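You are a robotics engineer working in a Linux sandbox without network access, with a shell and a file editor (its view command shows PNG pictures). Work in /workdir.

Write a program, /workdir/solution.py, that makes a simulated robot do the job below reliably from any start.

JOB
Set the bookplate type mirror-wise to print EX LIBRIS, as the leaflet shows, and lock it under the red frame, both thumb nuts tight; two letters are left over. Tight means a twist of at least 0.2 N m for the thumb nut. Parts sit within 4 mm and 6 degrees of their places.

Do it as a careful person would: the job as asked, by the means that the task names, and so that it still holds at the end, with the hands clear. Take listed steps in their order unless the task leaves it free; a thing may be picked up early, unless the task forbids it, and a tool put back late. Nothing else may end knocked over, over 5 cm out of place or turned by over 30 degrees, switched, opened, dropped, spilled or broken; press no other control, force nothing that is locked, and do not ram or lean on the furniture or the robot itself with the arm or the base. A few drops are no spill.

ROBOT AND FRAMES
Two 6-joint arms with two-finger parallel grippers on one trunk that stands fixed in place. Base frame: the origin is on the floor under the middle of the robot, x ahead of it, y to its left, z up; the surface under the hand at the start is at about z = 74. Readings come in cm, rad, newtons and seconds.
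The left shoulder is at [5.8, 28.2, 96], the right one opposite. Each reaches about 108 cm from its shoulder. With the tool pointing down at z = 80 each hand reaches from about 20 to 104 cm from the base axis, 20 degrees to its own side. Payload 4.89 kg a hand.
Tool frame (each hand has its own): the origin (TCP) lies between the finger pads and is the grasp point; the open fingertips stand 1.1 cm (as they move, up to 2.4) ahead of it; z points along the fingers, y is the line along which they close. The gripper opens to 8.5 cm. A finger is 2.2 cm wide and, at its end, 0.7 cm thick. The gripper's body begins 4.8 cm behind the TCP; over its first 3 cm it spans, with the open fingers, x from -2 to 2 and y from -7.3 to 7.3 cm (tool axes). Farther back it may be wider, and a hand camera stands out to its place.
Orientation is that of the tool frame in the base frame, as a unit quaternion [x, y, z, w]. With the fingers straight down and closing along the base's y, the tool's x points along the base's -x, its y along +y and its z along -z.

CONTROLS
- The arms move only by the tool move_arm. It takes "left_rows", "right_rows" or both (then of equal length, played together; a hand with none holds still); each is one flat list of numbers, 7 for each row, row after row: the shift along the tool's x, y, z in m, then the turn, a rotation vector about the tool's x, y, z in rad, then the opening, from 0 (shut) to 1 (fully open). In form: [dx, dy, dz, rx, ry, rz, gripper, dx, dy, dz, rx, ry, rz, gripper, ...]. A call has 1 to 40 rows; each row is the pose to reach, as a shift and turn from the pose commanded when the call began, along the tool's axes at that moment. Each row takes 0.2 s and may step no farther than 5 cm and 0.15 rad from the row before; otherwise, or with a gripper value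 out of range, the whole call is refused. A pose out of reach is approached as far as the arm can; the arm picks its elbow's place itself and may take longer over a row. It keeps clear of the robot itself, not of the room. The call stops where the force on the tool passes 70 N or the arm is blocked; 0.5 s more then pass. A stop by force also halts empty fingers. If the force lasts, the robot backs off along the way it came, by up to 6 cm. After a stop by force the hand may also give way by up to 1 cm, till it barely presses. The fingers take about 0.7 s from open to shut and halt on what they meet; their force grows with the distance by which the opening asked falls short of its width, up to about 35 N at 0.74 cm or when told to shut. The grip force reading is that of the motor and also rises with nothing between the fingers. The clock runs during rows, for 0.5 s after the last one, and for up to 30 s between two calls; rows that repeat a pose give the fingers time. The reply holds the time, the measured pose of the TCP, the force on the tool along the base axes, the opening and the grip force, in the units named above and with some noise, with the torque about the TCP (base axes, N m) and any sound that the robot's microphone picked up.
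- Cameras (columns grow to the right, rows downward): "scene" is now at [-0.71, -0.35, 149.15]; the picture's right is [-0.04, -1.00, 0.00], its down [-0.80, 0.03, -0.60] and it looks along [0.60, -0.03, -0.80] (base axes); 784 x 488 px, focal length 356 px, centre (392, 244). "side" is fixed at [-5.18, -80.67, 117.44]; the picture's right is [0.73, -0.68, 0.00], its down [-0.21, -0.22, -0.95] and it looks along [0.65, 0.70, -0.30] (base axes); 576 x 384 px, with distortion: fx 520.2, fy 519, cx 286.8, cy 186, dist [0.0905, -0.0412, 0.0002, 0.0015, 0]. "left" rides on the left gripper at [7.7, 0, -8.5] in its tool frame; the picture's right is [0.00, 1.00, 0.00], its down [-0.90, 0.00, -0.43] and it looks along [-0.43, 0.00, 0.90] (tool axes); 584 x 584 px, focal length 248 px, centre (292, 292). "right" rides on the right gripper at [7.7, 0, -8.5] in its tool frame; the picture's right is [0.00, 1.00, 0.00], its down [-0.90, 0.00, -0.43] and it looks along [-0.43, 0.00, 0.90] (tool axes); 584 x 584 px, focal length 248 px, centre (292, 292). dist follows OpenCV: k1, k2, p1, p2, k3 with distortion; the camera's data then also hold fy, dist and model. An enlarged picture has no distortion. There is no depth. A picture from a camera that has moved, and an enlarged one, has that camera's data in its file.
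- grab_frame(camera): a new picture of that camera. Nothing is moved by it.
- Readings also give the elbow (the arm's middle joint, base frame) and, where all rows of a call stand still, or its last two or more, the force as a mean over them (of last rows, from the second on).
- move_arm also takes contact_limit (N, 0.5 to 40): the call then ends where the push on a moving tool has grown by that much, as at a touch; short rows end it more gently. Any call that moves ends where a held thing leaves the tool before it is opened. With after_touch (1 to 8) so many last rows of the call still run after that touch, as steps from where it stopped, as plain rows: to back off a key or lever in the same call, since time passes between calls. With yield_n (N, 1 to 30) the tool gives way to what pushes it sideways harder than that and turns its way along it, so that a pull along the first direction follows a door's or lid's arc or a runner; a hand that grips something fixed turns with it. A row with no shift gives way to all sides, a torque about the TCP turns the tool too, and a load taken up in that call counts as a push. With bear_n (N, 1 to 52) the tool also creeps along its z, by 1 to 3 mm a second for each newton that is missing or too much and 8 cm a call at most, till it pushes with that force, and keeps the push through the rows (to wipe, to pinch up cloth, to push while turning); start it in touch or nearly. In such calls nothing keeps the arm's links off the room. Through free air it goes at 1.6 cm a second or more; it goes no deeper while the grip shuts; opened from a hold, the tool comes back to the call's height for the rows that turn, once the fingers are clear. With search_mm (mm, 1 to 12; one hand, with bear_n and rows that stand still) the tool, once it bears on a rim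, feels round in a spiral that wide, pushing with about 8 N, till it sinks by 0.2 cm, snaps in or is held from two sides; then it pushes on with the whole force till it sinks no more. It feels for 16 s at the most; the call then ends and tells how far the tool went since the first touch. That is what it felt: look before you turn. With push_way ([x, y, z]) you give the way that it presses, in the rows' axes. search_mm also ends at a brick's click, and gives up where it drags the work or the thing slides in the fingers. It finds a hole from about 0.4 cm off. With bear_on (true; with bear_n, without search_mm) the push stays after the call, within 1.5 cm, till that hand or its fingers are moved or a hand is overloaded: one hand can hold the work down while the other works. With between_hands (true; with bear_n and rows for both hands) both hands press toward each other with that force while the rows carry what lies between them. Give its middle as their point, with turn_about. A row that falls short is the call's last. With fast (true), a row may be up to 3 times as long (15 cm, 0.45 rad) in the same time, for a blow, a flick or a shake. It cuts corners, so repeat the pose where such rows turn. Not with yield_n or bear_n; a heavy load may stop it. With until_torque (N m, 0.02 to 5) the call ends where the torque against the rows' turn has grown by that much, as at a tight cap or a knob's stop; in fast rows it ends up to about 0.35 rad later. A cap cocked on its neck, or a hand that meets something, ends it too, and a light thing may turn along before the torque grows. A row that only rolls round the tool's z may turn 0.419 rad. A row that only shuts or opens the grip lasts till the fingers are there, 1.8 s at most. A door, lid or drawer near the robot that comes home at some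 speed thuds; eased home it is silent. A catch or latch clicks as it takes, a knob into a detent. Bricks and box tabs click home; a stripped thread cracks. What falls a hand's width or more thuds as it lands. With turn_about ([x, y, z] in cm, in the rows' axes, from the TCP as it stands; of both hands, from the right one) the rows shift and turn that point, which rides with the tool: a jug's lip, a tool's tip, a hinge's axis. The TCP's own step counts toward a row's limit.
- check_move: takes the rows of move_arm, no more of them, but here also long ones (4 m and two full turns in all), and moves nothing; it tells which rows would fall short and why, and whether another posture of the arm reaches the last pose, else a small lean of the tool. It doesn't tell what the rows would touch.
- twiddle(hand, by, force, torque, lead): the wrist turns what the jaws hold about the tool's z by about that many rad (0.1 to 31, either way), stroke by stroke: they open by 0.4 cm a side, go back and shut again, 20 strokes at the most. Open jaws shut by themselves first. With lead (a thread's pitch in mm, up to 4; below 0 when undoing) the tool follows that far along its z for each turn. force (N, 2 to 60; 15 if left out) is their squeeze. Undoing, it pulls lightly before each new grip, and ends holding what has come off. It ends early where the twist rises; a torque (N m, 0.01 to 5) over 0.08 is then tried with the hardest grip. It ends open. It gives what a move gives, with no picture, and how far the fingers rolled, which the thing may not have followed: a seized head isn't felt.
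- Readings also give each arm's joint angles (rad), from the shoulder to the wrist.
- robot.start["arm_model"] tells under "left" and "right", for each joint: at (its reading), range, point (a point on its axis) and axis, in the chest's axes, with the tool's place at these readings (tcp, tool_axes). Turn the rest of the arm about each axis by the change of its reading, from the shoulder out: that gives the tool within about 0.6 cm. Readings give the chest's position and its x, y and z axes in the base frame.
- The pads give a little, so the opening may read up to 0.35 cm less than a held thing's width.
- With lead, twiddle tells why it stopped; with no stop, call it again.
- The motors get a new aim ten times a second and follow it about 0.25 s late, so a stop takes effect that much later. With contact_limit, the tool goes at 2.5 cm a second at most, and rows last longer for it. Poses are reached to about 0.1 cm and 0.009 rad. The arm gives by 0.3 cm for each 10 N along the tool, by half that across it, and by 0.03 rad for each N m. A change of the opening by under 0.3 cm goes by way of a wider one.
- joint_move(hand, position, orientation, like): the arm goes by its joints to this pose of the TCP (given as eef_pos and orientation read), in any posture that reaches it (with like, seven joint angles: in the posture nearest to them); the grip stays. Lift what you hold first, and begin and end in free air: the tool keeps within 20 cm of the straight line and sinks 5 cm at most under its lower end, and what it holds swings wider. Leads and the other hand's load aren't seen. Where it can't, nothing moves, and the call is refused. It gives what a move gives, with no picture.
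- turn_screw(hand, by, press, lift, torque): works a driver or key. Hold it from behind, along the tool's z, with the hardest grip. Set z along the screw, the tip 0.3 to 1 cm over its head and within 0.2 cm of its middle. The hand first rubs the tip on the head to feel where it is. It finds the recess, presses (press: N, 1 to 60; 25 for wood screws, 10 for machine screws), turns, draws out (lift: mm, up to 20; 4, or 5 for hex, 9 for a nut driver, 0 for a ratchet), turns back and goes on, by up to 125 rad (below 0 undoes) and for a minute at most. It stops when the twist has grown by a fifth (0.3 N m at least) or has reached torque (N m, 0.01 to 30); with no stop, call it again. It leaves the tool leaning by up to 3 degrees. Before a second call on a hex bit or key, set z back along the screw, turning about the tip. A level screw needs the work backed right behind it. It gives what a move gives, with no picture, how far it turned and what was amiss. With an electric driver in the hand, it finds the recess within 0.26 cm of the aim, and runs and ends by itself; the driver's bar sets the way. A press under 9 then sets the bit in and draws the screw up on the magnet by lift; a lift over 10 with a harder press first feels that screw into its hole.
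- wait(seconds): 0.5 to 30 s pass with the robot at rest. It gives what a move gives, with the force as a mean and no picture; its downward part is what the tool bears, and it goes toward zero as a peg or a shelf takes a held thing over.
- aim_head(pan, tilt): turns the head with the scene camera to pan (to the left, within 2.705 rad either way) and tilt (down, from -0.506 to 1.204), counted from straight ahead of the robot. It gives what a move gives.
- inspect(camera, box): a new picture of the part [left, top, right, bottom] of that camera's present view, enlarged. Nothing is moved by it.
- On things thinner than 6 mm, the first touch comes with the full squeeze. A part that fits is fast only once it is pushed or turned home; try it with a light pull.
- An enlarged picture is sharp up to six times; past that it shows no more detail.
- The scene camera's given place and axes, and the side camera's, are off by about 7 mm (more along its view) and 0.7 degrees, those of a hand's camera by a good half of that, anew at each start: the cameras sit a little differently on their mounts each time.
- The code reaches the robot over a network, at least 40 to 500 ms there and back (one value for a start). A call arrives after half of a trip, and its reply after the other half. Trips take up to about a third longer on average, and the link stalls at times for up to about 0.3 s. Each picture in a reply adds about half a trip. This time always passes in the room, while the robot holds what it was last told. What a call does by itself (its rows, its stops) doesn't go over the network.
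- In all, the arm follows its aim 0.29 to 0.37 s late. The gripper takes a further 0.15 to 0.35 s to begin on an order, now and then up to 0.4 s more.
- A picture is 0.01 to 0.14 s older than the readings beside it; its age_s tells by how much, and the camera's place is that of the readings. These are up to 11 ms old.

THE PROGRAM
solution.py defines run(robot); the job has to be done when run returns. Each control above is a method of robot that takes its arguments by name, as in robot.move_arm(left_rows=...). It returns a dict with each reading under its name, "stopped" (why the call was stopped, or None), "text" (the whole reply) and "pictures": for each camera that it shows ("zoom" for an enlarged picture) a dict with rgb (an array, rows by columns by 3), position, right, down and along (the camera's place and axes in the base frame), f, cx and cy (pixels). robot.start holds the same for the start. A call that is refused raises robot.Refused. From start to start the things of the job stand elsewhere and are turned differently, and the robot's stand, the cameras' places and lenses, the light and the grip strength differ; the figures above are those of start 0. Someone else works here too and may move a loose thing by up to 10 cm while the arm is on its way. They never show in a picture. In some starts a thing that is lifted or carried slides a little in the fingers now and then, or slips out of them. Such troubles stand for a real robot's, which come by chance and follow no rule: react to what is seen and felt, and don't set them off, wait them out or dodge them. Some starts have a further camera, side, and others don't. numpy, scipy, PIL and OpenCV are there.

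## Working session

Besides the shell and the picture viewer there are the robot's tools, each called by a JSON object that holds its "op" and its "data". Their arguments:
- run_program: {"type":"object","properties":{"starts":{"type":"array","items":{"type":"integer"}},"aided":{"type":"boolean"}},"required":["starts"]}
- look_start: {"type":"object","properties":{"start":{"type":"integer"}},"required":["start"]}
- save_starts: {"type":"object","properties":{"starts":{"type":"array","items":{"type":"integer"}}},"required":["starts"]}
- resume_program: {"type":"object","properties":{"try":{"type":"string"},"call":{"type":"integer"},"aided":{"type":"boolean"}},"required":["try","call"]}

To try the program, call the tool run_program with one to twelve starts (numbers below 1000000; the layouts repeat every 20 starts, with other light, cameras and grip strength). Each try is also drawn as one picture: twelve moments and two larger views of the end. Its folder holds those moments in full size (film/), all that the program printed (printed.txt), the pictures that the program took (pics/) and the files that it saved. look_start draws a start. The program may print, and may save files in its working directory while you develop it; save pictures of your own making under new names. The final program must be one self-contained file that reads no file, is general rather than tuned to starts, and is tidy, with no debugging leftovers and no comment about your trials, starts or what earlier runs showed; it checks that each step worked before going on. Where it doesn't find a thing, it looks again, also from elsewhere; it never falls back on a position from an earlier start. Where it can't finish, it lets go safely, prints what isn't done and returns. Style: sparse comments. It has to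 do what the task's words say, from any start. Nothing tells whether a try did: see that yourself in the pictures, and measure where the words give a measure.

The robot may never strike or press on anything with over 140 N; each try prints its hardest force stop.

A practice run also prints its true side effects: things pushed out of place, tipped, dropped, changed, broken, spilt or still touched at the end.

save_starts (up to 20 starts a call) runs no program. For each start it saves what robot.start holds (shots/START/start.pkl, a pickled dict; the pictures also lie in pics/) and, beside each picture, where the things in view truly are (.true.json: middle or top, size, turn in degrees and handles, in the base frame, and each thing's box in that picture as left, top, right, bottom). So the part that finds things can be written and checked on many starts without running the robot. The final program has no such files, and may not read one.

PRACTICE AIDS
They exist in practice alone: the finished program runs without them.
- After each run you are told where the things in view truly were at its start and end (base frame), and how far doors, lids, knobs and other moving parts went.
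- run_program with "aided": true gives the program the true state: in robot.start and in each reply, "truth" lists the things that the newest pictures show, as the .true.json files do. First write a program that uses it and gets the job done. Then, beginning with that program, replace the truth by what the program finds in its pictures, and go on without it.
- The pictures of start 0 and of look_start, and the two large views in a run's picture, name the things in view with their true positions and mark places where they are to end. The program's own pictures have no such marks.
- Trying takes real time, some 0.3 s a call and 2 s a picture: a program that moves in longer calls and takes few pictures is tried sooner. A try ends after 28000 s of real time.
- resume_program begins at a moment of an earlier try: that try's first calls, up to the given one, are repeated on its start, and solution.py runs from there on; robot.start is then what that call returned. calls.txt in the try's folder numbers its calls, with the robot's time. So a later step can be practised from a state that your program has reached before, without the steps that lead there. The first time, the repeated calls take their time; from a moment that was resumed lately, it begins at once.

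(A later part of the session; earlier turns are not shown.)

```bash
cd /workdir; cat dev/src/5_job.py
```

```text
# ---------------------------------------------------------------- the job

CRUISE = TABLE + 6.6
NUT_TORQUE = 0.3


def require(thing, name):
    if thing is None:
        raise Trouble(f"{name} was not found")
    return thing


class Workshop:
    """What is known of the things on the table, and how the hands find and move them."""

    def __init__(self, robot):
        self.robot, self.arms, self.scene = robot, [Arm(robot, "left"), Arm(robot, "right")], Camera()
        self.bed = self.frame = self.leaflet = self.board = self.rest = None
        self.front, self.back = WORK_AREA[:2]
        self.loose, self.set_count, self.nut_heights = [], 0, {}

    @property
    def frame_laid(self):
        return self.bed is not None and self.bed.kind == "forme"

    def on_bed(self, kind, x, z):
        return Thing(kind, self.bed.T @ pose((x, 0, z)))

    def slot(self, k):
        """Mirror-wise: the line runs from the right-hand end of the channel to the left."""
        x = CHANNEL_END - sum(WIDTH[letter] for letter in LINE[:k]) - WIDTH[LINE[k]] / 2
        return self.on_bed(LINE[k], x, CHANNEL_FLOOR)

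    def goals_for(self, kind):
        """The poses in which the next thing of this kind is to be put on the bed."""
        if kind == "frame":
            return [self.on_bed(kind, 0, BOSS_TOP).T]
        if kind == "nut":
            return [self.on_bed(kind, x, THREAD_START).T @ spin(a)
                    for x in (STUD, -STUD) if x not in self.nut_heights for a in np.arange(12) * PI / 6][:12]
        return [self.slot(k).T for k in range(self.set_count, len(LINE)) if LINE[k] == kind][:1]

    def parts(self, but=None):
        nuts = [self.on_bed("nut", x, z) for x, z in self.nut_heights.items()]
        parts = [*self.loose, *map(self.slot, range(self.set_count)), self.frame, *nuts]
        return [part for part in parts if part and part is not but]

    def room(self, but=None):
        return Room(list(filter(None, [self.bed, self.leaflet, self.board, self.rest])) + self.parts(but), self.back)

    def level_at(self, point):
        """The height of what a thing there would stand on."""
        x, y, _ = np.abs(carry(inv(self.bed.T), point))
        if self.frame_laid and x < 11.4 and y < 2.5:
            return TABLE + FRAME_TOP
        if x < CHANNEL_END and y < 1.0:
            return TABLE + CHANNEL_FLOOR
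        slabs = [(thing.T @ thing.shape.boxes[0][0], thing.shape.boxes[0][1])
                 for thing in (self.board, self.rest, self.bed, self.frame) if thing]
        return max([TABLE] + [T[2, 3] + half[2] for T, half in slabs if (np.abs(carry(inv(T), point)) < half)[:2].all()])

    # ---- moving about

    def travel(self, arm, goal, opening=None):
        """Up, across and down, with a detour if something is in the way."""
        room, opening = self.room(arm.load), arm.width if arm.load else opening or arm.width

        def raised(T, height):
            balls = arm.balls(T, opening, loaded=True)
            return shifted(T, UP * max(height - (balls[:, 2] - balls[:, 3]).min(), 0))

        for detour, height in itertools.product((0, 8, -8, 16, -16, 26), CRUISE + np.array([0, 2.5, 7])):
            first, last = raised(arm.T, height), raised(goal, height)
            corners = [first, shifted(first, (-detour, 0, 0)), shifted(last, (-detour, 0, 0)), last]
            way = [raised(T, height) for A, B in zip(corners, corners[1:]) for T in arm.steps(A, B)]
            if all(room.admits(arm, T, opening, loaded=True, slack=0.3) for T in way[1:]):
                if not arm.load and abs(opening - arm.width) > 0.2:
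                    arm.play(arm.steps(arm.T, first))
                    arm.opening = opening
                stopped = arm.move(first, first, *way, last)
                if not stopped and np.greater(apart(arm.T, goal), (0.3, 0.02)).any():
                    stopped = arm.move(goal)
                if stopped or np.greater(apart(arm.T, goal), (0.6, 0.05)).any():
                    raise Trouble(f"the {arm.name} arm did not get to its place")
                return
        raise Trouble(f"there is no free way for the {arm.name} arm")

    def park(self, arm):
        if apart(arm.T, arm.home)[0] > 2:
            self.travel(arm, arm.home)

    def take_turn(self, arm):
        for other in self.arms:
            if other is not arm:
                self.park(other)
        return arm

    def arm_for(self, thing, goals):
        """The arm that reaches the thing and, if it can be, its goal; the left one for the type, where both do."""
        def stretch(arm):
            return [max(np.hypot(*arm.wrist(np.r_[T[:2, 3], CRUISE + 4], -UP)[2]), 79.5) for T in [thing.T] + goals[:1]]

        return min(self.arms[::-1] if self.set_count == len(LINE) else self.arms, key=stretch)

    def hover(self, arm, point, roll, height=11, opening=None):
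        """Goes to a free pose, rolled about so, from which the hand's camera looks steeply down on the point."""
        room, above, opening = self.room(), np.r_[point[:2], TABLE + height], opening or min(arm.width, 6)
        options = itertools.product(np.arange(-2.5, 2.6, 0.25), (3, 7, 11, 15, 20))
        for turn, offset in sorted(options, key=lambda option: abs(option[0] - roll) + 0.1 * option[1]):
            T = arm.posed(above, -UP, turn) @ pose((offset - EYE[0], 0, 0))
            if room.admits(arm, T, opening):
                return self.travel(arm, T, opening)
        raise Trouble("there is no free place to look from")

    # ---- looking

    def calibrate(self, arm):
        """Finds how the hand's camera sits on its mount, and the bed's exact place, from several views of the bed."""
        room, views = self.room(), []
        for yaw, tilt, distance, aside in ((0, 0.3, 24, 11), (0, 0.3, 24, -11), (1.3, 0.1, 24, 0), (0, -0.3, 26, 0),
                                           (-1.3, 0.1, 24, 0), (0, 0, 19, 0)):
            sight = pose(-EYE - distance * EYE_AXES[2])
            options = [shifted(spin(yaw * ease) @ pose(turn=(0, tilt - lean, 0)) @ DOWN @ sight,
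                               self.bed.centre + (-back, aside, 0))
                       for back in (0, 5, 10) for lean in (0, 0.25) for ease in (1, 0.6)]
            for T in itertools.islice((T for T in options if room.admits(arm, T, 6)), 1):
                self.travel(arm, T, 5)
                views.append(arm.look())
        bed, arm.camera.fix = Thing("bed", self.bed.T), np.eye(4)
        fit([bed], [flat(bed)], views, (3, 2))
        shares = fit([bed], [flat(bed)], views, (1.8, 1.4, 1, 0.6, 0.3, 0.15, 0.1), arm.camera)
        if (shares > 0.6).sum() < 4:
            raise Trouble(f"the {arm.name} camera could not be calibrated on the bed")
        self.bed, arm.camera.calibrated = bed, True

    def scene_views(self):
        """The scene camera's plain view, and a map of the table from enlarged pictures."""
        for arm in self.arms:
            self.park(arm)
        whole = self.robot.grab_frame(camera="scene")["pictures"]["scene"]
        to_pixels, tiles = lens(whole) @ inv(mount_of(whole))[:3], []
        for xs, ys in itertools.product(((23, 61), (57, 100)), ((-62, -15), (-19, 26), (22, 70))):
            u = np.array(list(itertools.product(xs, ys, (TABLE, TABLE + 4), [1]))) @ to_pixels.T
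            u = np.clip(u[:, :2] / u[:, 2:], 0, whole["rgb"].shape[1::-1]).astype(int)
            tiles.append(self.robot.inspect(camera="scene", box=u.min(0).tolist() + u.max(0).tolist())["pictures"]["zoom"])
        table = table_map(self.scene, tiles, 14)
        return view_of(self.scene, whole), table

    def survey(self):
        """Finds everything with the scene camera; the first time, all cameras are calibrated on the bed."""
        whole, view = self.scene_views()
        self.leaflet = require(find_leaflet(whole), "the leaflet")
        view = view.without([self.leaflet])
        if not self.scene.calibrated:
            rough = self.bed = require(find_flat("bed", view), "the type bed")
            for arm in self.arms:
                self.calibrate(self.take_turn(arm))
            self.scene.fix = inv(view.mount) @ self.bed.T @ inv(rough.T) @ view.T @ inv(view.turn)
            fit([self.bed], [FIXED], [view], (0.6, 0.4, 0.3, 0.2, 0.1, 0.1), self.scene)
            self.scene.calibrated, self.leaflet = True, find_leaflet(whole) or self.leaflet
        self.front, self.back = find_front_edge(view), self.leaflet.T[0, 3] + 14.5
        self.frame = None if self.frame_laid else find_flat("frame", view, TABLE + BATTEN_TOP)
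        self.follow_bed(view)
        bare = view.without(self.parts())
        self.board = follow(self.board, "board", bare)
        self.rest = follow(self.rest, "rest", bare.without([self.board] if self.board else []))
        if self.rest and self.frame and carry(inv(self.rest.T), self.frame.centre)[1] < 0:
            self.rest.T = self.rest.T @ spin(PI)
        self.loose = [thing for thing in self.loose if thing.bottom < self.level_at(thing.centre) + 1.3 and refitted(
            thing, view.cut(thing.centre, 4.5, 14).without(self.parts(thing), thing)).quality > 0.65]
        self.discover(view)

    def follow_bed(self, view):
        """Finds the bed again; which end is which shows by the letters that are set."""
        line = [Thing("face " + slot.kind, inv(self.bed.T) @ slot.T) for slot in map(self.slot, range(self.set_count))]
        bed = require(follow(self.bed, self.bed.kind, view.without(self.parts())), "the type bed")
        if bed is not self.bed:
            self.bed = Thing(bed.kind, max((bed.T, bed.T @ spin(PI)), key=lambda T: sum(
                agreement(Thing(face.kind, T @ face.T), view)[0] for face in line)))

    def discover(self, view):
        """Adds the blocks and nuts that the view shows and that are not yet known."""
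        for colour, middle in ((WOOD, 1.4), (BRASS, 0.8)):
            for pixel in blobs(view.without(self.parts() + [self.leaflet]), colour):
                level = self.level_at(view.ground(pixel, TABLE + middle + 0.8))
                place = view.ground(pixel, level + middle)
                if self.front < place[0] < self.back:
                    thing = recognise(colour, place, level, [view.cut(place, 5, 24).without(self.parts())])
                    new = all(norm(thing.centre - part.centre) > 1.2 for part in self.loose)
                    if new and thing.quality > 0.45 and thing.centre[0] < self.back - 2:
                        self.loose.append(thing)

    def search(self, name):
        """Looks over the table with the hands for a thing that the scene camera does not show."""
        known, had_frame = len(self.loose), self.frame
        for y, x in itertools.product((40, 15, -10, -35), (self.back - 20, self.front + 18)):
            arm = self.take_turn(self.arms[y < 0])
            self.hover(arm, np.array([x, y]), 1.5 * arm.side, height=20, opening=FULL_OPENING)
            view = arm.look()
            if not (self.frame or self.frame_laid):
                self.frame = find_flat("frame", view.without([self.leaflet]), TABLE + 1)
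            self.discover(view)
            if len(self.loose) > known or self.frame is not had_frame:
                return
        raise Trouble(f"{name} was not found")

    def examine(self, arm, thing, views):
        """Takes one more view of a thing and corrects what is known of it and of what lies near; returns the quality."""
        view = arm.look(thing.centre, thing.shape.radius + 5)
        views.append(view.without(self.parts(thing), thing))
        if thing.kind == "frame":
            thing.T = frame_pose(thing, views)
        else:
            found = recognise(thing.shape.colours[0], thing.centre, self.level_at(thing.centre), views, thing)
            thing.kind, thing.T, thing.scores = found.kind, found.T, found.scores
            view = view.cut(thing.centre, 8, 20)
            for other in filter(None, [*self.loose, self.board, self.rest]):
                if other is not thing and norm(other.centre - thing.centre) < other.shape.radius + 5:
                    fit([other], [0.1 * flat(other)], [view.without(self.parts(other), other)], (0.6, 0.4, 0.2))
        return min(judged(thing, [view.cut(thing.centre, thing.shape.radius + 1.5, 24)]).quality for view in views)

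    def visit(self, thing):
        """Goes to look closely at a thing; returns the arm and its views."""
        goals = self.goals_for(thing.kind)
        arm, views = self.take_turn(self.arm_for(thing, goals)), []
        plan = self.straight_plan(arm, thing, goals)
        roll, height = arm.roll(plan[0].tool) if plan else 0, 16 if thing.kind == "frame" else 11
        for turn in (roll, roll - np.copysign(1.5, roll)):
            self.hover(arm, thing.centre, turn, height)
            quality = self.examine(arm, thing, views)
            if not 0.3 < quality < 0.78:
                break
        if quality < 0.6:
            self.forget(thing)
        return arm, views

    def forget(self, thing):
        self.loose = [other for other in self.loose if other is not thing]
        raise Trouble("a part is not where it was")

    # ---- handling

    def clear_spots(self, arm, thing):
        """Places on the bare table, near the thing and the bed, where there is room to put it down."""
        room = self.room(thing)
        spots = np.array([(x, y, TABLE + 0.5) for x in np.arange(max(self.front + 10, 38), self.back - 20, 2.5)
                          for y in np.arange(-35, 36, 2.5)])
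        space = room.distances(spots)
        cost = (norm(spots - thing.centre, axis=1) + norm(spots - self.bed.centre, axis=1) + 1000 * (space < 5)
                + 8 * np.maximum(thing.shape.radius + 10 - space, 0) + 2 * np.maximum(-arm.side * spots[:, 1], 0))
        return [spots[k] for k in np.argsort(cost)[:40:5] if space[k] > 5]

    def straight_plan(self, arm, thing, goals):
        return setting_grip(arm, thing, goals, self.room(thing), Room([self.leaflet], self.back))

    def turning_plan(self, arm, thing):
        grip = turning_grip(arm, thing, self.clear_spots(arm, thing), self.room(thing), stances(thing.kind))
        return grip and (grip, None)

    def move_away(self, thing):
        arm, views = self.visit(thing)
        self.pick(arm, thing, [], views)

    def make_room(self, thing):
        """Moves away the nearest neighbour that can be gripped; the letters that are left over stay where they are."""
        for other in sorted(self.loose, key=lambda other: norm(other.centre - thing.centre)):
            near = other is not thing and norm(other.centre - thing.centre) < thing.shape.radius + 4
            if near and other.kind not in SPARE and self.turning_plan(self.arm_for(other, []), other):
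                return self.move_away(other)
        raise Trouble("there is no way to grip a part")

    def pick(self, arm, thing, goals, views):
        """Takes hold of a thing and returns its goal. If it cannot go straight there, it is only made handier."""
        for second_look in (True, False):
            plan = self.straight_plan(arm, thing, goals) or self.turning_plan(arm, thing)
            if not plan:
                return self.make_room(thing)
            grip, goal = plan
            above = backed(grip.tool, APPROACH)
            if np.greater(apart(arm.T, above), (0.4, 0.15)).any() or abs(arm.width - grip.opening) > 0.3:
                self.travel(arm, above, grip.opening)
            kind = thing.kind
            if second_look and self.examine(arm, thing, views) < 0.6:
                self.forget(thing)
            goals = goals if thing.kind == kind else []
        if arm.feel(grip.tool, 6) > 0.3:
            raise Trouble("the fingers met something on their way down")
        arm.align(grip.tool)
        arm.set_fingers(0)
        if not -0.5 < arm.width - grip.width < 0.35:
            arm.release()
            raise Trouble("a grip missed")
        arm.load, arm.hold, arm.held_width = thing, inv(grip.tool) @ grip.thing, arm.width
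        if goal is None:
            self.put_aside(arm)
        return goal

    def regard_load(self, arm, play):
        """Measures how the held thing sits in the fingers: it may turn, sag, and be off sideways by about the play."""
        load = arm.load
        view = arm.look(load.centre, load.shape.radius + 1.3).cut(load.centre, 1.3 * load.shape.radius + 1, 36)
        view = view.without(self.parts(load), load)
        closing = np.abs(arm.hold[1, :3]) > 0.7
        freedom = np.r_[np.where(closing, 0.05, (play, play, 0.5)), np.where(closing, 0.3, 0.006)]
        guesses = [Thing(load.kind, shifted(load.T, -sag * UP)) for sag in (0, 0.5, 1)]
        for guess in guesses:
            fit([guess], [freedom], [view], (0.9, 0.6, 0.4, 0.25, 0.15, 0.1))
        best = max(guesses, key=lambda guess: judged(guess, [view]).quality - 0.03 * norm(guess.centre - load.centre))
        if best.quality < 0.6:
            raise Trouble("the part in the fingers cannot be made out")
        load.T, load.quality, arm.hold = best.T, best.quality, inv(arm.T) @ best.T

    def landing(self, arm, spots, gap=0.3):
        """Where to put the held thing: upright if the hand can turn it so, and ready for the next grip."""
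        kind, room, goals = arm.load.kind, self.room(arm.load), self.goals_for(arm.load.kind)

        def ready(T):
            thing = Thing(kind, shifted(T @ arm.hold, -gap * UP))
            taker = self.arm_for(thing, goals)
            if thing.tilt > 0.1:
                return turning_grip(taker, thing, spots, room, stances(kind)[:1 if thing.tilt < 3 else -1])
            return not goals or setting_grip(taker, thing, goals, room, Room([self.leaflet], self.back))

        for _, face in stances(kind):
            poses = list(itertools.islice(landings(arm, kind, arm.hold, arm.width, face, spots, room, gap), 48))
            if poses:
                return next(filter(ready, poses), poses[0])
        raise Trouble("there is no room to put a part down")

    def put_aside(self, arm):
        """Puts the held thing down on the bare table."""
        spots = self.clear_spots(arm, arm.load)
        for measure in (True, False):
            goal = self.landing(arm, spots)
            if apart(arm.T, goal)[0] > 3.5 or apart(arm.T, goal)[1] > 0.3:
                self.travel(arm, shifted(goal, 2.5 * UP))
            if measure:
                with contextlib.suppress(Trouble):
                    self.regard_load(arm, play=0.5)
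        if arm.press(shifted(goal, 0.3 * UP), 4, 0.4, 0.3):
            arm.press(shifted(goal, -0.45 * UP), 3, 0.1, 0.35)
        arm.release()
        arm.move(backed(arm.T, APPROACH))


class Job(Workshop):
    """The steps of the leaflet."""

    def __init__(self, robot):
        super().__init__(robot)
        self.tight, self.surveyed = set(), False

    def check_bed(self, arm):
        """Follows the bed with the hand's camera; returns the view."""
        view = arm.look()
        bed, bare = Thing(self.bed.kind, self.bed.T), view.without(self.parts())
        fit([bed], [0.2 * flat(bed)], [bare], (0.8, 0.4, 0.2, 0.12))
        if judged(bed, [bare]).quality < 0.5:
            raise Trouble("the bed is not where it was")
        self.bed = bed
        return view

    def check_line(self, arm):
        """Checks the letters, a doubtful one also from close by; from a faulty one on they count as loose again."""
        slots = [self.slot(k) for k in range(self.set_count)]
        first, last = slots[0].centre, slots[-1].centre
        view = arm.look((first + last) / 2, norm(last - first) / 2 + 3)
        for k, slot in enumerate(slots):
            if looks_wrong(slot, view):
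                self.hover(arm, slot.centre, arm.roll(arm.T), height=12)
                if looks_wrong(slot, arm.look(slot.centre, 3.5)):
                    for block in slots[k:]:
                        block.scores = {letter: -2.0 * (letter != block.kind) for letter in WIDTH}
                    self.loose, self.set_count = self.loose + slots[k:], k
                    raise Trouble(f"letter {k + 1} of the line is not in its place")

    def bring(self, arm, place, aside):
        """Carries the load to beside its place, where it shows well; returns the tool pose that puts it in place."""
        above = shifted(self.bed.T @ place, UP * (CRUISE - TABLE - place[2, 3]))
        aside *= -np.sign(self.bed.T[0, 1])
        self.travel(arm, shifted(above, aside * self.bed.T[:3, 1]) @ inv(arm.hold))
        self.regard_load(arm, play=0.06 if arm.load.kind != "frame" else 0.3)
        self.check_bed(arm)
        seat = self.bed.T @ place @ inv(arm.hold)
        if not self.room(arm.load).admits(arm, seat, arm.width, slack=0.25):
            raise Trouble("a part has slid too far in the fingers")
        return seat

    def block_for(self, letter):
        """The block that has this letter when each block is given a different one of those that are left."""
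        blocks, letters = [thing for thing in self.loose if thing.kind != "nut"], LINE[self.set_count:] + SPARE
        table = np.reshape([block.scores[x] + block.quality - 0.3 * (block.tilt > 0.5)
                            for block in blocks for x in letters], (-1, len(letters)))
        chosen = [blocks[i] for i, j in zip(*linear_sum_assignment(table, maximize=True)) if letters[j] == letter]
        return min(chosen, key=lambda block: (block.kind != letter, block.tilt > 0.5, block.centre[1]), default=None)

    def strays(self):
        """Loose things that lie on the bed, from the free end of the channel on."""
        places = [(carry(inv(self.bed.T), thing.centre), thing) for thing in self.loose]
        return [thing for (x, y, _), thing in sorted(places, key=lambda p: p[0][0]) if abs(x) < 12 and abs(y) < 3.8]

    def clear_bed(self):
        thing = self.strays()[0]
        arm, views = self.visit(thing)
        if thing in self.strays():
            self.pick(arm, thing, [], views)

    def set_block(self):
        slot = self.slot(self.set_count)
        block = self.block_for(slot.kind)
        if block:
            arm, views = self.visit(block)
            if self.block_for(slot.kind) is not block:
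                return
        if not block or block.tilt < 0.6 and block.scores[slot.kind] < -0.5:
            return self.search(f"the block {slot.kind}")
        if self.pick(arm, block, [slot.T] if block.kind == slot.kind else [], views) is None:
            return
        if not any(self.insert(arm, inv(self.bed.T) @ self.slot(self.set_count).T) for _ in range(4)):
            raise Trouble(f"the block {slot.kind} does not go into the channel")
        self.loose.remove(arm.release())
        self.set_count += 1
        if self.set_count < len(LINE):
            self.travel(arm, shifted(arm.T, 6 * UP))
        else:
            crosswise = arm.roll(arm.T) - np.copysign(PI / 2, arm.roll(arm.T))
            self.hover(arm, self.bed.centre, crosswise, height=14)
        self.check_bed(arm)
        self.check_line(arm)

    def insert(self, arm, place):
        """Lowers the held block into the channel and slides it home; the last one is slid home first."""
        seat = self.bring(arm, place, aside=4.5)
        along, across, depth = self.bed.T[:3, 0], self.bed.T[:3, 1], BED_TOP - CHANNEL_FLOOR + 0.25
        mouth = shifted(seat, depth * UP - 0.45 * along)
        arm.move(shifted(mouth, 3 * UP))
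        if arm.feel(mouth, 6) > 0.3:
            return False
        arm.align(mouth)

        def slide_home():
            arm.press(shifted(arm.T, along * (0.3 + along @ (seat - arm.T)[:3, 3])), 5, 0.05, 0.38)
            return along @ (seat - arm.T)[:3, 3] < 0.27

        def sink():
            floor = shifted(arm.T, UP * (seat - arm.T)[2, 3])
            if arm.feel(floor, 12, 0.12) > 0.2:
                arm.rock(0.12 * across)
            return (arm.T - seat)[2, 3] < 0.25

        return slide_home() and sink() if self.set_count == len(LINE) - 1 else sink() and slide_home()

    def lower_onto_stud(self, arm, place, tolerance, aside=0.0):
        seat = self.bring(arm, place, aside)
        mouth = shifted(seat, UP * (STUD_TOP + 0.3 - place[2, 3]))
        arm.move(shifted(mouth, UP))
        if not arm.press(mouth, 6, 0.4, 0.3):
            return False
        arm.align(mouth)
        if not arm.press(shifted(seat, -0.2 * UP), 5, 0.15, 0.2 + tolerance):
            arm.play([arm.T] * 2, bear_n=6, search_mm=3)
            arm.feel(shifted(arm.T, UP * ((seat - arm.T)[2, 3] - 0.2)), 8, step=0.15)
        return (arm.T - seat)[2, 3] < tolerance

    def lay_frame(self):
        if not self.frame:
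            return self.search("the frame")
        arm, views = self.visit(self.frame)
        if not self.frame_sits(views[-1]):
            if self.pick(arm, self.frame, self.goals_for("frame"), views) is None:
                return
            if not any(self.lower_onto_stud(arm, pose((0, 0, BOSS_TOP)), 0.4, aside=5) for _ in range(3)):
                raise Trouble("the frame does not go onto the studs")
            arm.release()
            self.travel(arm, shifted(arm.T, 8 * UP))
            if not self.frame_sits(arm.look()):
                raise Trouble("the frame does not sit on its bosses")
        self.bed, self.frame = Thing("forme", self.bed.T), None
        self.check_bed(arm)

    def frame_sits(self, view):
        frame, holes = self.on_bed("frame", 0, BOSS_TOP), np.array([(STUD, 0, 0), (-STUD, 0, 0)])
        seat = frame.T
        fit([frame], [FREE * (1, 1, 0.3, 0.03, 0.1, 1)], [view], (1.2, 0.8, 0.5, 0.3, 0.15))
        off = np.abs(carry(inv(seat) @ frame.T, holes) - holes)
        return (off < (0.6, 0.4, 1.1)).all() and judged(frame, [view]).quality > 0.7 and frame.score > 25

    def start_nut(self):
        x = next(x for x in (STUD, -STUD) if x not in self.nut_heights)
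        nuts = [thing for thing in self.loose if thing.kind == "nut"]
        if not nuts:
            return self.search("a thumb nut")
        nut = min(nuts, key=lambda nut: norm(nut.centre - self.bed.centre))
        arm, views = self.visit(nut)
        goal = self.pick(arm, nut, self.goals_for("nut"), views)
        if goal is None:
            return
        place = pose((x, 0, THREAD_START), (0, 0, heading(inv(self.bed.T) @ goal)))
        if not any(self.lower_onto_stud(arm, place, 0.25) for _ in range(3)):
            raise Trouble("a thumb nut does not go onto its stud")
        self.loose.remove(arm.release())
        self.nut_heights[x] = THREAD_START

    def tighten_nut(self):
        x = next(x for x in self.nut_heights if x not in self.tight)
        nut = self.on_bed("nut", x, self.nut_heights[x])
        arm = self.take_turn(self.arm_for(nut, []))
        position = carry(self.bed.T, (x, 0, FRAME_TOP + 0.62 + fingertip(2.7)))
        if norm((arm.T[:3, 3] - position)[:2]) > 0.4:
            self.travel(arm, arm.posed(position + APPROACH * UP, -UP, 0), 3.8)
        if arm.feel(arm.posed(position, -UP, arm.roll(arm.T)), 6) > 0.3:
            raise Trouble("the fingers met something at a thumb nut")
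        for _ in range(6):
            arm.align(arm.posed(position, -UP, arm.roll(arm.T)))
            reply = self.robot.twiddle(hand=arm.name, by=31, torque=NUT_TORQUE, lead=1)
            arm.read(reply)
            arm.opening = arm.width
            if reply["stopped"]:
                break
        self.nut_heights[x] = FRAME_TOP
        self.travel(arm, shifted(arm.T, 6 * UP))
        view = self.check_bed(arm)
        nut = self.on_bed("nut", x, FRAME_TOP)
        part = view.cut(nut.centre, 3.5, 24)
        fit([nut], [np.r_[0.03, 0.03, 1, FIXED[3:]]], [part], (0.8, 0.5, 0.3, 0.15))
        self.nut_heights[x] = nut.bottom - TABLE
        if judged(nut, [part]).quality < 0.45:
            del self.nut_heights[x]
            raise Trouble("a thumb nut is not on its stud")
        if "torque" not in (reply["stopped"] or "") or self.nut_heights[x] > FRAME_TOP + 0.25:
            raise Trouble("a thumb nut is not down and tight")
        self.tight.add(x)

    def step(self):
        holding = [arm for arm in self.arms if arm.load]
        if holding:
            self.put_aside(holding[0])
        elif not self.surveyed:
            self.survey()
            self.surveyed = True
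        elif self.strays() and not self.frame_laid:
            self.clear_bed()
        elif self.set_count < len(LINE):
            self.set_block()
        elif not self.frame_laid:
            self.lay_frame()
        elif len(self.tight) < len(self.nut_heights):
            self.tighten_nut()
        else:
            self.start_nut()

    def left_to_do(self):
        items = ((self.set_count < len(LINE), f"letters {LINE[self.set_count:]} are not set"),
                 (not self.frame_laid, "the frame is not on"),
                 (len(self.tight) < 2, f"{2 - len(self.tight)} thumb nut(s) not tight"))
        return [text for open_item, text in items if open_item]

    def withdraw(self):
        for arm in self.arms:
            with contextlib.suppress(Trouble, self.robot.Refused):
                if arm.load:
                    self.put_aside(arm)
            with contextlib.suppress(Trouble, self.robot.Refused):
                if arm.load:
                    arm.feel(shifted(arm.T, UP * (TABLE - arm.load.bottom)), 4)
                    arm.release()
            with contextlib.suppress(Trouble, self.robot.Refused):
                self.park(arm)


def run(robot):
    job, troubles = Job(robot), 0
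    for _ in range(70):
        if not job.left_to_do() or troubles > 12:
            break
        try:
            job.step()
        except (Trouble, robot.Refused) as trouble:
            print(f"Looking again: {trouble}")
            job.surveyed, troubles = False, troubles + 1
    job.withdraw()
    print("Not done: " + "; ".join(job.left_to_do()) if job.left_to_do() else "The forme is set and locked.")
```

```bash
cd /workdir; cat dev/src/3_hand.py dev/src/4_plan.py
```

```text
# ---------------------------------------------------------------- the hand's body

EYE = np.array([7.69, 0, -8.5])
EYE_AXES = np.array([(0, 1, 0), (-0.903, 0, -0.429), (-0.429, 0, 0.903)])
EYE_PIXELS, EYE_FOCUS = 584, 248
FULL_OPENING = 8.5


def fingertip(opening):
    """How far the fingertips stand ahead of the TCP."""
    return -3.28 + np.sqrt(5.7 ** 2 - (opening / 2 - 0.6) ** 2)


def finger_balls(opening):
    """Balls (x, y, z, radius) in the tool frame that cover both fingers."""
    y, z = opening / 2, fingertip(opening)
    balls = [(x, y + dy, z, 0) for x in (-1.1, 0, 1.1) for dy in (0, 0.7)]
    balls += [(x, y + 0.35, z - dz, 0.35) for x in (-0.75, 0, 0.75) for dz in (0.4, 1, 1.6, 2.2, 2.8, 3.4)]
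    balls += [(x, y + 0.85, z - dz, 0.55) for x in (-0.4, 0.4) for dz in (1.3, 2, 2.7, 3.4)]
    balls += [(x, y + dy, z - dz, r) for x in (-0.55, 0.55)
              for dy, dz, r in ((1.1, 4.3, 0.9), (2.4, 4.9, 0.9), (3.2, 6.3, 1.0), (3.9, 8.2, 1.1))]
    balls += [(x, 0.7 * y + 0.9, -3.6, 0.9) for x in (-1.1, 1.1)]
    balls = np.array(balls, float)
    return np.r_[balls, balls * (1, -1, 1, 1)]


BODY_BALLS = np.array([(0, y, -6.9, 2.1) for y in (-3.6, -1.2, 1.2, 3.6)]
                      + [(0, 0, z, 4.4) for z in (-11.5, -15, -19)] + [(0, 0, -24, 5.6)]
                      + [(-4.6, y, z, 2.2) for y in (-1, 1) for z in (-10, -12)], float)
EYE_BALLS = np.array([(8.6, y, -10, 2.4) for y in (-0.7, 0.7)], float)


@functools.cache
def hand_balls(opening):
    """The hand with a safety margin round it."""
    return np.r_[finger_balls(opening) + (0, 0, 0, 0.1), np.r_[BODY_BALLS, EYE_BALLS] + (0, 0, 0, 0.8)]


def hidden_by_hand(eye, rays, opening):
    """Which rays from the hand's camera, in tool axes, meet the hand itself."""
    balls = np.r_[finger_balls(opening), BODY_BALLS]
    centres = balls[:, :3] - eye
    along = rays / norm(rays, axis=-1, keepdims=True) @ centres.T
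    return ((along > 0) & ((centres ** 2).sum(1) - along ** 2 < (balls[:, 3] + 0.25) ** 2)).any(-1)


def hand_view(camera, picture, tool, opening):
    mount = mount_of(picture)
    mount[:3, 3] = carry(tool, EYE)
    view = view_of(camera, picture, mount)
    rows, columns = view.seen.shape
    pixels = np.dstack([*np.meshgrid(np.linspace(0, columns, 146), np.linspace(0, rows, 146)), np.ones((146, 146))])
    eye = inv(tool) @ view.T
    hidden = hidden_by_hand(eye[:3, 3], pixels @ (eye[:3, :3] @ inv(view.K)).T, opening)
    view.seen = 1 - cv2.resize(hidden.astype(np.float32), (columns, rows))
    return view


class Arm:
    """One arm with its readings, and the thing that it holds (load) in its place in the tool frame (hold)."""

    def __init__(self, robot, name):
        self.robot, self.name, self.side = robot, name, 1 if name == "left" else -1
        self.camera, self.opening = Camera(), FULL_OPENING
        self.load = self.hold = self.held_width = None
        self.home = shifted(DOWN, (42, 56 * self.side, 112))
        self.read(robot.start)

    def read(self, reply):
        self.T = pose(reply[self.name + "_eef_pos"], Rotation.from_quat(reply[self.name + "_orientation"]).as_rotvec())
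        self.width = reply[self.name + "_grip_width"]
        if self.load:
            self.load.T = self.T @ self.hold
            if self.width < self.held_width - 0.8:
                self.load = None
                raise Trouble("a part slipped out of the fingers")

    def wrist(self, position, z):
        """The tool's x at zero roll, the wrist joints, and their place in the arm's plane, from the shoulder."""
        centre = position - 24.2 * z
        d = centre - (6, 42 * self.side, 96)
        azimuth = np.arctan2(d[1], d[0]) + self.side * np.arcsin(13.4 / max(norm(d[:2]), 13.4))
        across = np.array([-np.sin(azimuth), np.cos(azimuth), 0])
        inward = unit(np.cross(across, z))
        joint, d = centre + 10 * inward, d + 10 * inward
        return inward, np.array([joint, joint + 12.7 * self.side * across]), (np.cross(d, across)[2], d[2])

    def roll(self, T):
        inward = self.wrist(T[:3, 3], T[:3, 2])[0]
        return np.arctan2(-inward @ T[:3, 1], inward @ T[:3, 0])

    def posed(self, position, z, roll):
        inward = self.wrist(position, z)[0]
        T = pose(position)
        T[:3, :3] = np.c_[inward, np.cross(z, inward), z]
        return T @ spin(roll)

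    def reaches(self, T, slack):
        out, up = self.wrist(T[:3, 3], T[:3, 2])[2]
        return out > 15 - 3 * slack and np.hypot(out, up) < 80.3 + 3 * slack and abs(self.roll(T)) < 2.9 + slack / 6

    def balls(self, T, opening, loaded=False):
        hand, joints = hand_balls(round(opening, 1)), self.wrist(T[:3, 3], T[:3, 2])[1]
        balls = np.r_[np.c_[carry(T, hand[:, :3]), hand[:, 3]], np.c_[joints, (6.6, 6.6)]]
        if loaded and self.load:
            points = carry(T @ self.hold, self.load.shape.points[::5])
            balls = np.r_[balls, np.c_[points, np.full(len(points), 0.1)]]
        return balls

    def steps(self, A, B):
        """Poses from A to B that are a row apart and keep the wrist within its range."""
        first, last = self.roll(A), self.roll(B)
        count = 1
        while True:
            poses = [self.posed(A[:3, 3] + t * (B[:3, 3] - A[:3, 3]), unit(A[:3, 2] + t * (B[:3, 2] - A[:3, 2])),
                                first + t * (last - first)) for t in np.linspace(0, 1, count + 1)]
            excess = np.max([np.divide(apart(a, b), (3.8, 0.125)) for a, b in zip(poses, poses[1:])])
            if excess <= 1 and count * 0.25 >= abs(last - first):
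                return poses[1:]
            count = max(count + 1, int(count * excess))

    def play(self, poses, **options):
        """Moves through the poses; tells whether the move was stopped."""
        for k in range(0, len(poses), 22):
            steps = [inv(self.T) @ T for T in poses[k:k + 22]]
            rows = [float(n) for step in steps for n in (*step[:3, 3] / 100, *turn_of(step), self.opening / FULL_OPENING)]
            reply = self.robot.move_arm(**{self.name + "_rows": rows}, **options)
            self.read(reply)
            if reply["stopped"]:
                return True
        return False

    def move(self, *goals):
        """Moves by way of the goals and settles at the last; tells whether the move was stopped."""
        return self.play([T for A, B in zip((self.T, *goals), goals) for T in self.steps(A, B)] + [goals[-1]])

    def align(self, goal):
        """Takes out what is left of a move's error."""
        for gain in (1, 0.8, 0.6, 0.5):
            if norm((self.T - goal)[:2, 3]) < 0.04 and np.less(apart(self.T, goal), (0.12, 0.004)).all():
                return
            self.play([blend(self.T, goal, gain)] * 2)

    def feel(self, goal, force, step=0.4):
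        """Goes straight for the goal till it touches something; returns by how much it fell short."""
        way = goal[:3, 3] - self.T[:3, 3]
        count = int(max(np.divide(apart(self.T, goal), (step, 0.05)))) + 1
        self.play([blend(self.T, goal, (k + 1) / count) for k in range(count)], contact_limit=force)
        return (goal[:3, 3] - self.T[:3, 3]) @ unit(way)

    def press(self, goal, force, step, enough):
        """Feels its way to the goal, starting anew after a stop, till it is near enough; tells whether it is."""
        return any(self.feel(goal, force + more, step) < enough for more in (0, 2, 4))

    def rock(self, way):
        """Bears down lightly while going to and fro, which frees a part that is caught on an edge."""
        self.play([shifted(self.T, share * way) for share in (0, 0, 1, 1, 0, -1, -1, 0, 1, 1, 0, -1, -1, 0, 0)], bear_n=4)

    def set_fingers(self, opening):
        self.opening = opening
        self.play([self.T] * 2)

    def release(self):
        thing, self.load = self.load, None
        self.set_fingers(min(self.width + 1.1, FULL_OPENING))
        return thing

    def look(self, point=None, radius=None):
        """A view from the hand's camera, enlarged round a point if one is given."""
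        if point is not None:
            x, y, z = EYE_AXES @ (carry(inv(self.T), point) - EYE)
            half = np.clip(EYE_FOCUS * radius / max(z, 1), 48, EYE_PIXELS / 2)
            u, v = np.clip(EYE_PIXELS / 2 + EYE_FOCUS * np.array([x, y]) / max(z, 1), half, EYE_PIXELS - half)
            reply = self.robot.inspect(camera=self.name, box=[int(n) for n in (u - half, v - half, u + half, v + half)])
        else:
            reply = self.robot.grab_frame(camera=self.name)
        picture = reply["pictures"][self.name if point is None else "zoom"]
        if self.camera.white is None:
            self.camera.white = table_colour(picture["rgb"])
        return hand_view(self.camera, picture, self.T, self.width)


# ---------------------------------------------------------------- planning

Grip = collections.namedtuple("Grip", "tool width opening thing")


class Room:
    """What the hand must keep clear of: the table, the things on it and the back of the table."""

    def __init__(self, things, back):
        boxes = [(thing.T @ T, half) for thing in things for T, half in thing.shape.boxes]
        boxes.append(box(back, back + 40, -100, 100, TABLE, TABLE + 24))
        self.frames, self.halves = np.array([inv(T) for T, _ in boxes]), np.array([half for _, half in boxes])

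    def distances(self, points):
        local = points @ self.frames[:, :3, :3].transpose(0, 2, 1) + self.frames[:, None, :3, 3]
        return norm(np.maximum(np.abs(local) - self.halves[:, None], 0), axis=2).min(0)

    def admits(self, arm, T, opening, loaded=False, slack=0.0):
        balls = arm.balls(T, opening, loaded)
        return ((balls[:, 2] - balls[:, 3] > TABLE - slack).all() and arm.reaches(T, slack)
                and (self.distances(balls[:, :3]) > np.maximum(balls[:, 3] - slack, 0)).all())

    def opening_for(self, arm, T, width):
        """An opening with which the hand can come in along its fingers and shut on that width, or None."""
        for opening in (width + 1.3, width + 0.8) if self.admits(arm, T, width) else ():
            if all(self.admits(arm, backed(T, distance), opening) for distance in (0, 1.5, APPROACH)):
                return opening


APPROACH = 3.5


def backed(T, distance):
    return T @ pose((0, 0, -distance))


def lean_of(T):
    return np.arccos(np.clip(-T[2, 2], -1, 1))


def pinch(tips, closing, approach, width):
    """The tool pose that has the fingertips at a point."""
    T = pose(np.subtract(tips, fingertip(width) * approach))
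    T[:3, :3] = np.c_[np.cross(closing, approach), closing, approach]
    return T


def symmetries(kind):
    count = 24 if kind == "nut" else 2 if kind == "frame" or kind in SYMMETRIC else 1
    return [spin(2 * PI * k / count) for k in range(count)]


def roll_cost(arm, T):
    return 0.1 * arm.roll(T) ** 2


def setting_grip(arm, thing, goals, room, room_at_goal):
    """A grip from above with which the thing can go straight to one of the goals, and that goal; or None."""
    if thing.kind == "nut":
        width, tips = 2.7, [(0, 0, 0.72)]
    elif thing.kind == "frame":
        width, tips = 5.0, [(x, 0, z) for x in (0, -2, 2) for z in (-0.4, 0.15)]
    else:
        # The fingers are wider than a block and must not touch its neighbour in the line.
        width, tips = 2.6, [(WIDTH[thing.kind] / 2 - 1.32, 0, 0.95)]
    options = []
    for turn, (rank, point), sign in itertools.product(symmetries(thing.kind), enumerate(tips), (1, -1)):
        G = pinch(point, np.array([0, sign, 0]), -UP, width)
        T = thing.T @ turn @ G
        for goal in goals if lean_of(T) < 0.7 else ():
            cost = rank + roll_cost(arm, T) + roll_cost(arm, goal @ G) + 0.02 * abs(arm.roll(T) - arm.roll(arm.T))
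            options.append((cost, T, thing.T @ turn, goal, G))
    for _, T, turned, goal, G in sorted(options, key=lambda option: option[0]):
        opening = room.opening_for(arm, T, width)
        if opening and all(room_at_goal.admits(arm, backed(goal @ G, d), width + 1.1) for d in (0, 5)):
            return Grip(T, width, opening, turned), goal


def stances(kind):
    """The ways in which a thing can be put down, with what each costs; upright is the one wanted."""
    others = [(5, face) for face in (ON_SIDE, inv(ON_SIDE), ON_END, inv(ON_END))] + [(10, DOWN)]
    return [(0, np.eye(4))] + others * (kind != "frame")


def landings(arm, kind, hold, width, face, spots, room, gap=0.0):
    """Tool poses that have a held thing on that face just over one of the spots."""
    hand = hand_balls(round(width, 1))
    for spot in spots:
        first = resting(kind, face, spot, TABLE + gap).T @ inv(hold)
        if lean_of(first) > 1.05 or (carry(first, hand[:, :3])[:, 2] - hand[:, 3]).min() < TABLE:
            return
        poses = [pose(spot, a * UP) @ shifted(first, -spot) for a in np.arange(0, 2 * PI, PI / 8)]
        poses.sort(key=lambda T: roll_cost(arm, T) + 0.05 * abs(arm.roll(T) - arm.roll(arm.T)))
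        outline = carry(hold, SHAPES[kind].points[::3])
        yield from (T for T in poses if room.distances(carry(T, outline)).min() > 2 and room.opening_for(arm, T, width))


def handles(kind):
    """Boxes by which a thing can be held, each with the axis along which the fingers close and a cost."""
    if kind == "nut":
        return [(box(-0.35, 0.35, -1.38, 1.38, 0.5, 1.5), 1, 0), (box(-0.6, 0.6, -0.6, 0.6, 0, 1.5), 2, 1)]
    if kind == "frame":
        return [(box(x - 1.1, x + 1.1, *span, 0, 0.6), 1, cost + 0.15 * abs(x)) for x in (0, -3, 3, -6, 6)
                for span, cost in (((-2.5, 2.5), 0), ((1.1, 2.5), 0.6), ((-2.5, -1.1), 0.6))]
    w = WIDTH[kind] / 2
    return [(box(-w, w, -1.3, 1.3, 0, 1.9), 1, 0), (box(-w, w, -1.1, 1.1, 0, 2.7), 0, 0.3),
            (box(0.3 - w, w - 0.3, -0.8, 0.8, 0, 2.9), 2, 1)]


def pinches(thing, wanted):
    """Ways to hold a thing that keep the fingers off the table, as it lies and in one of the wanted stances."""
    offsets = np.array(list(itertools.product(np.arange(-0.9, 1.25, 0.15), np.arange(-1.2, 1.3, 0.3))))
    on_rim = thing.kind == "nut" and abs(thing.T[2, 2]) < 0.7
    turns = symmetries("nut")[:12] if thing.kind == "nut" else [np.eye(4)]
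    for turn, ((middle, half), axis, extra) in itertools.product(turns, handles(thing.kind)):
        turned, closing = thing.T @ turn, np.eye(3)[axis]
        if abs(turned[2, axis]) > (0.14 if on_rim else 0.82 if thing.kind == "frame" else 0.6):
            continue
        face = np.array(list(itertools.product(*(np.linspace(-h, h, 9) if k != axis else [0] for k, h in enumerate(half)))))
        steepest = unit(turned[2, axis] * closing - turned[2, :3])
        for tilt in np.radians([0, -20, 20, -35, 35, -40, 40, -45, 45, -50, 50, -55, 55]):
            approach = carry(pose(turn=tilt * closing), steepest)
            sideways = np.cross(closing, approach)
            tips = middle[:3, 3] + offsets @ [approach, sideways]
            covered = ((face @ approach < offsets[:, :1]) & (np.abs(face @ sideways - offsets[:, 1:]) < 1.1)).mean(1)
            costs = extra + 0.1 * np.abs(offsets[:, 1]) - 1.5 * covered + 10 * np.maximum(0.35 - covered, 0)
            for price, stance in wanted:
                ups = np.array([turned[2, :3], stance[2, :3]]).T
                leans = np.arccos(np.clip(-approach @ ups, -1, 1))
                height = (tips @ ups - 1.1 * np.abs(sideways @ ups) - (thing.shape.corners @ ups).min(0)).min(1)
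                for k in np.flatnonzero((covered > 0.2) & (height > 0.11) & (leans.max() < 1)):
                    yield (price + costs[k] + leans @ leans, turned, tips[k], closing, approach, 2 * half[axis], stance)


def turning_grip(arm, thing, spots, room, wanted):
    """The grip with which the thing is best put down in the clear in one of the wanted stances, or None."""
    best, limit = None, np.inf
    for cost, turned, tips, closing, approach, width, stance in sorted(pinches(thing, wanted), key=lambda p: p[0]):
        if cost >= limit:
            break
        for G in (pinch(tips, closing, approach, width), pinch(tips, -closing, approach, width)):
            T = turned @ G
            total = cost + 0.5 * roll_cost(arm, T)
            opening = total < limit and room.opening_for(arm, T, width)
            if opening and next(landings(arm, thing.kind, inv(G), width, stance, spots, room), None) is not None:
                best, limit = Grip(T, width, opening, turned), total
    return best
```

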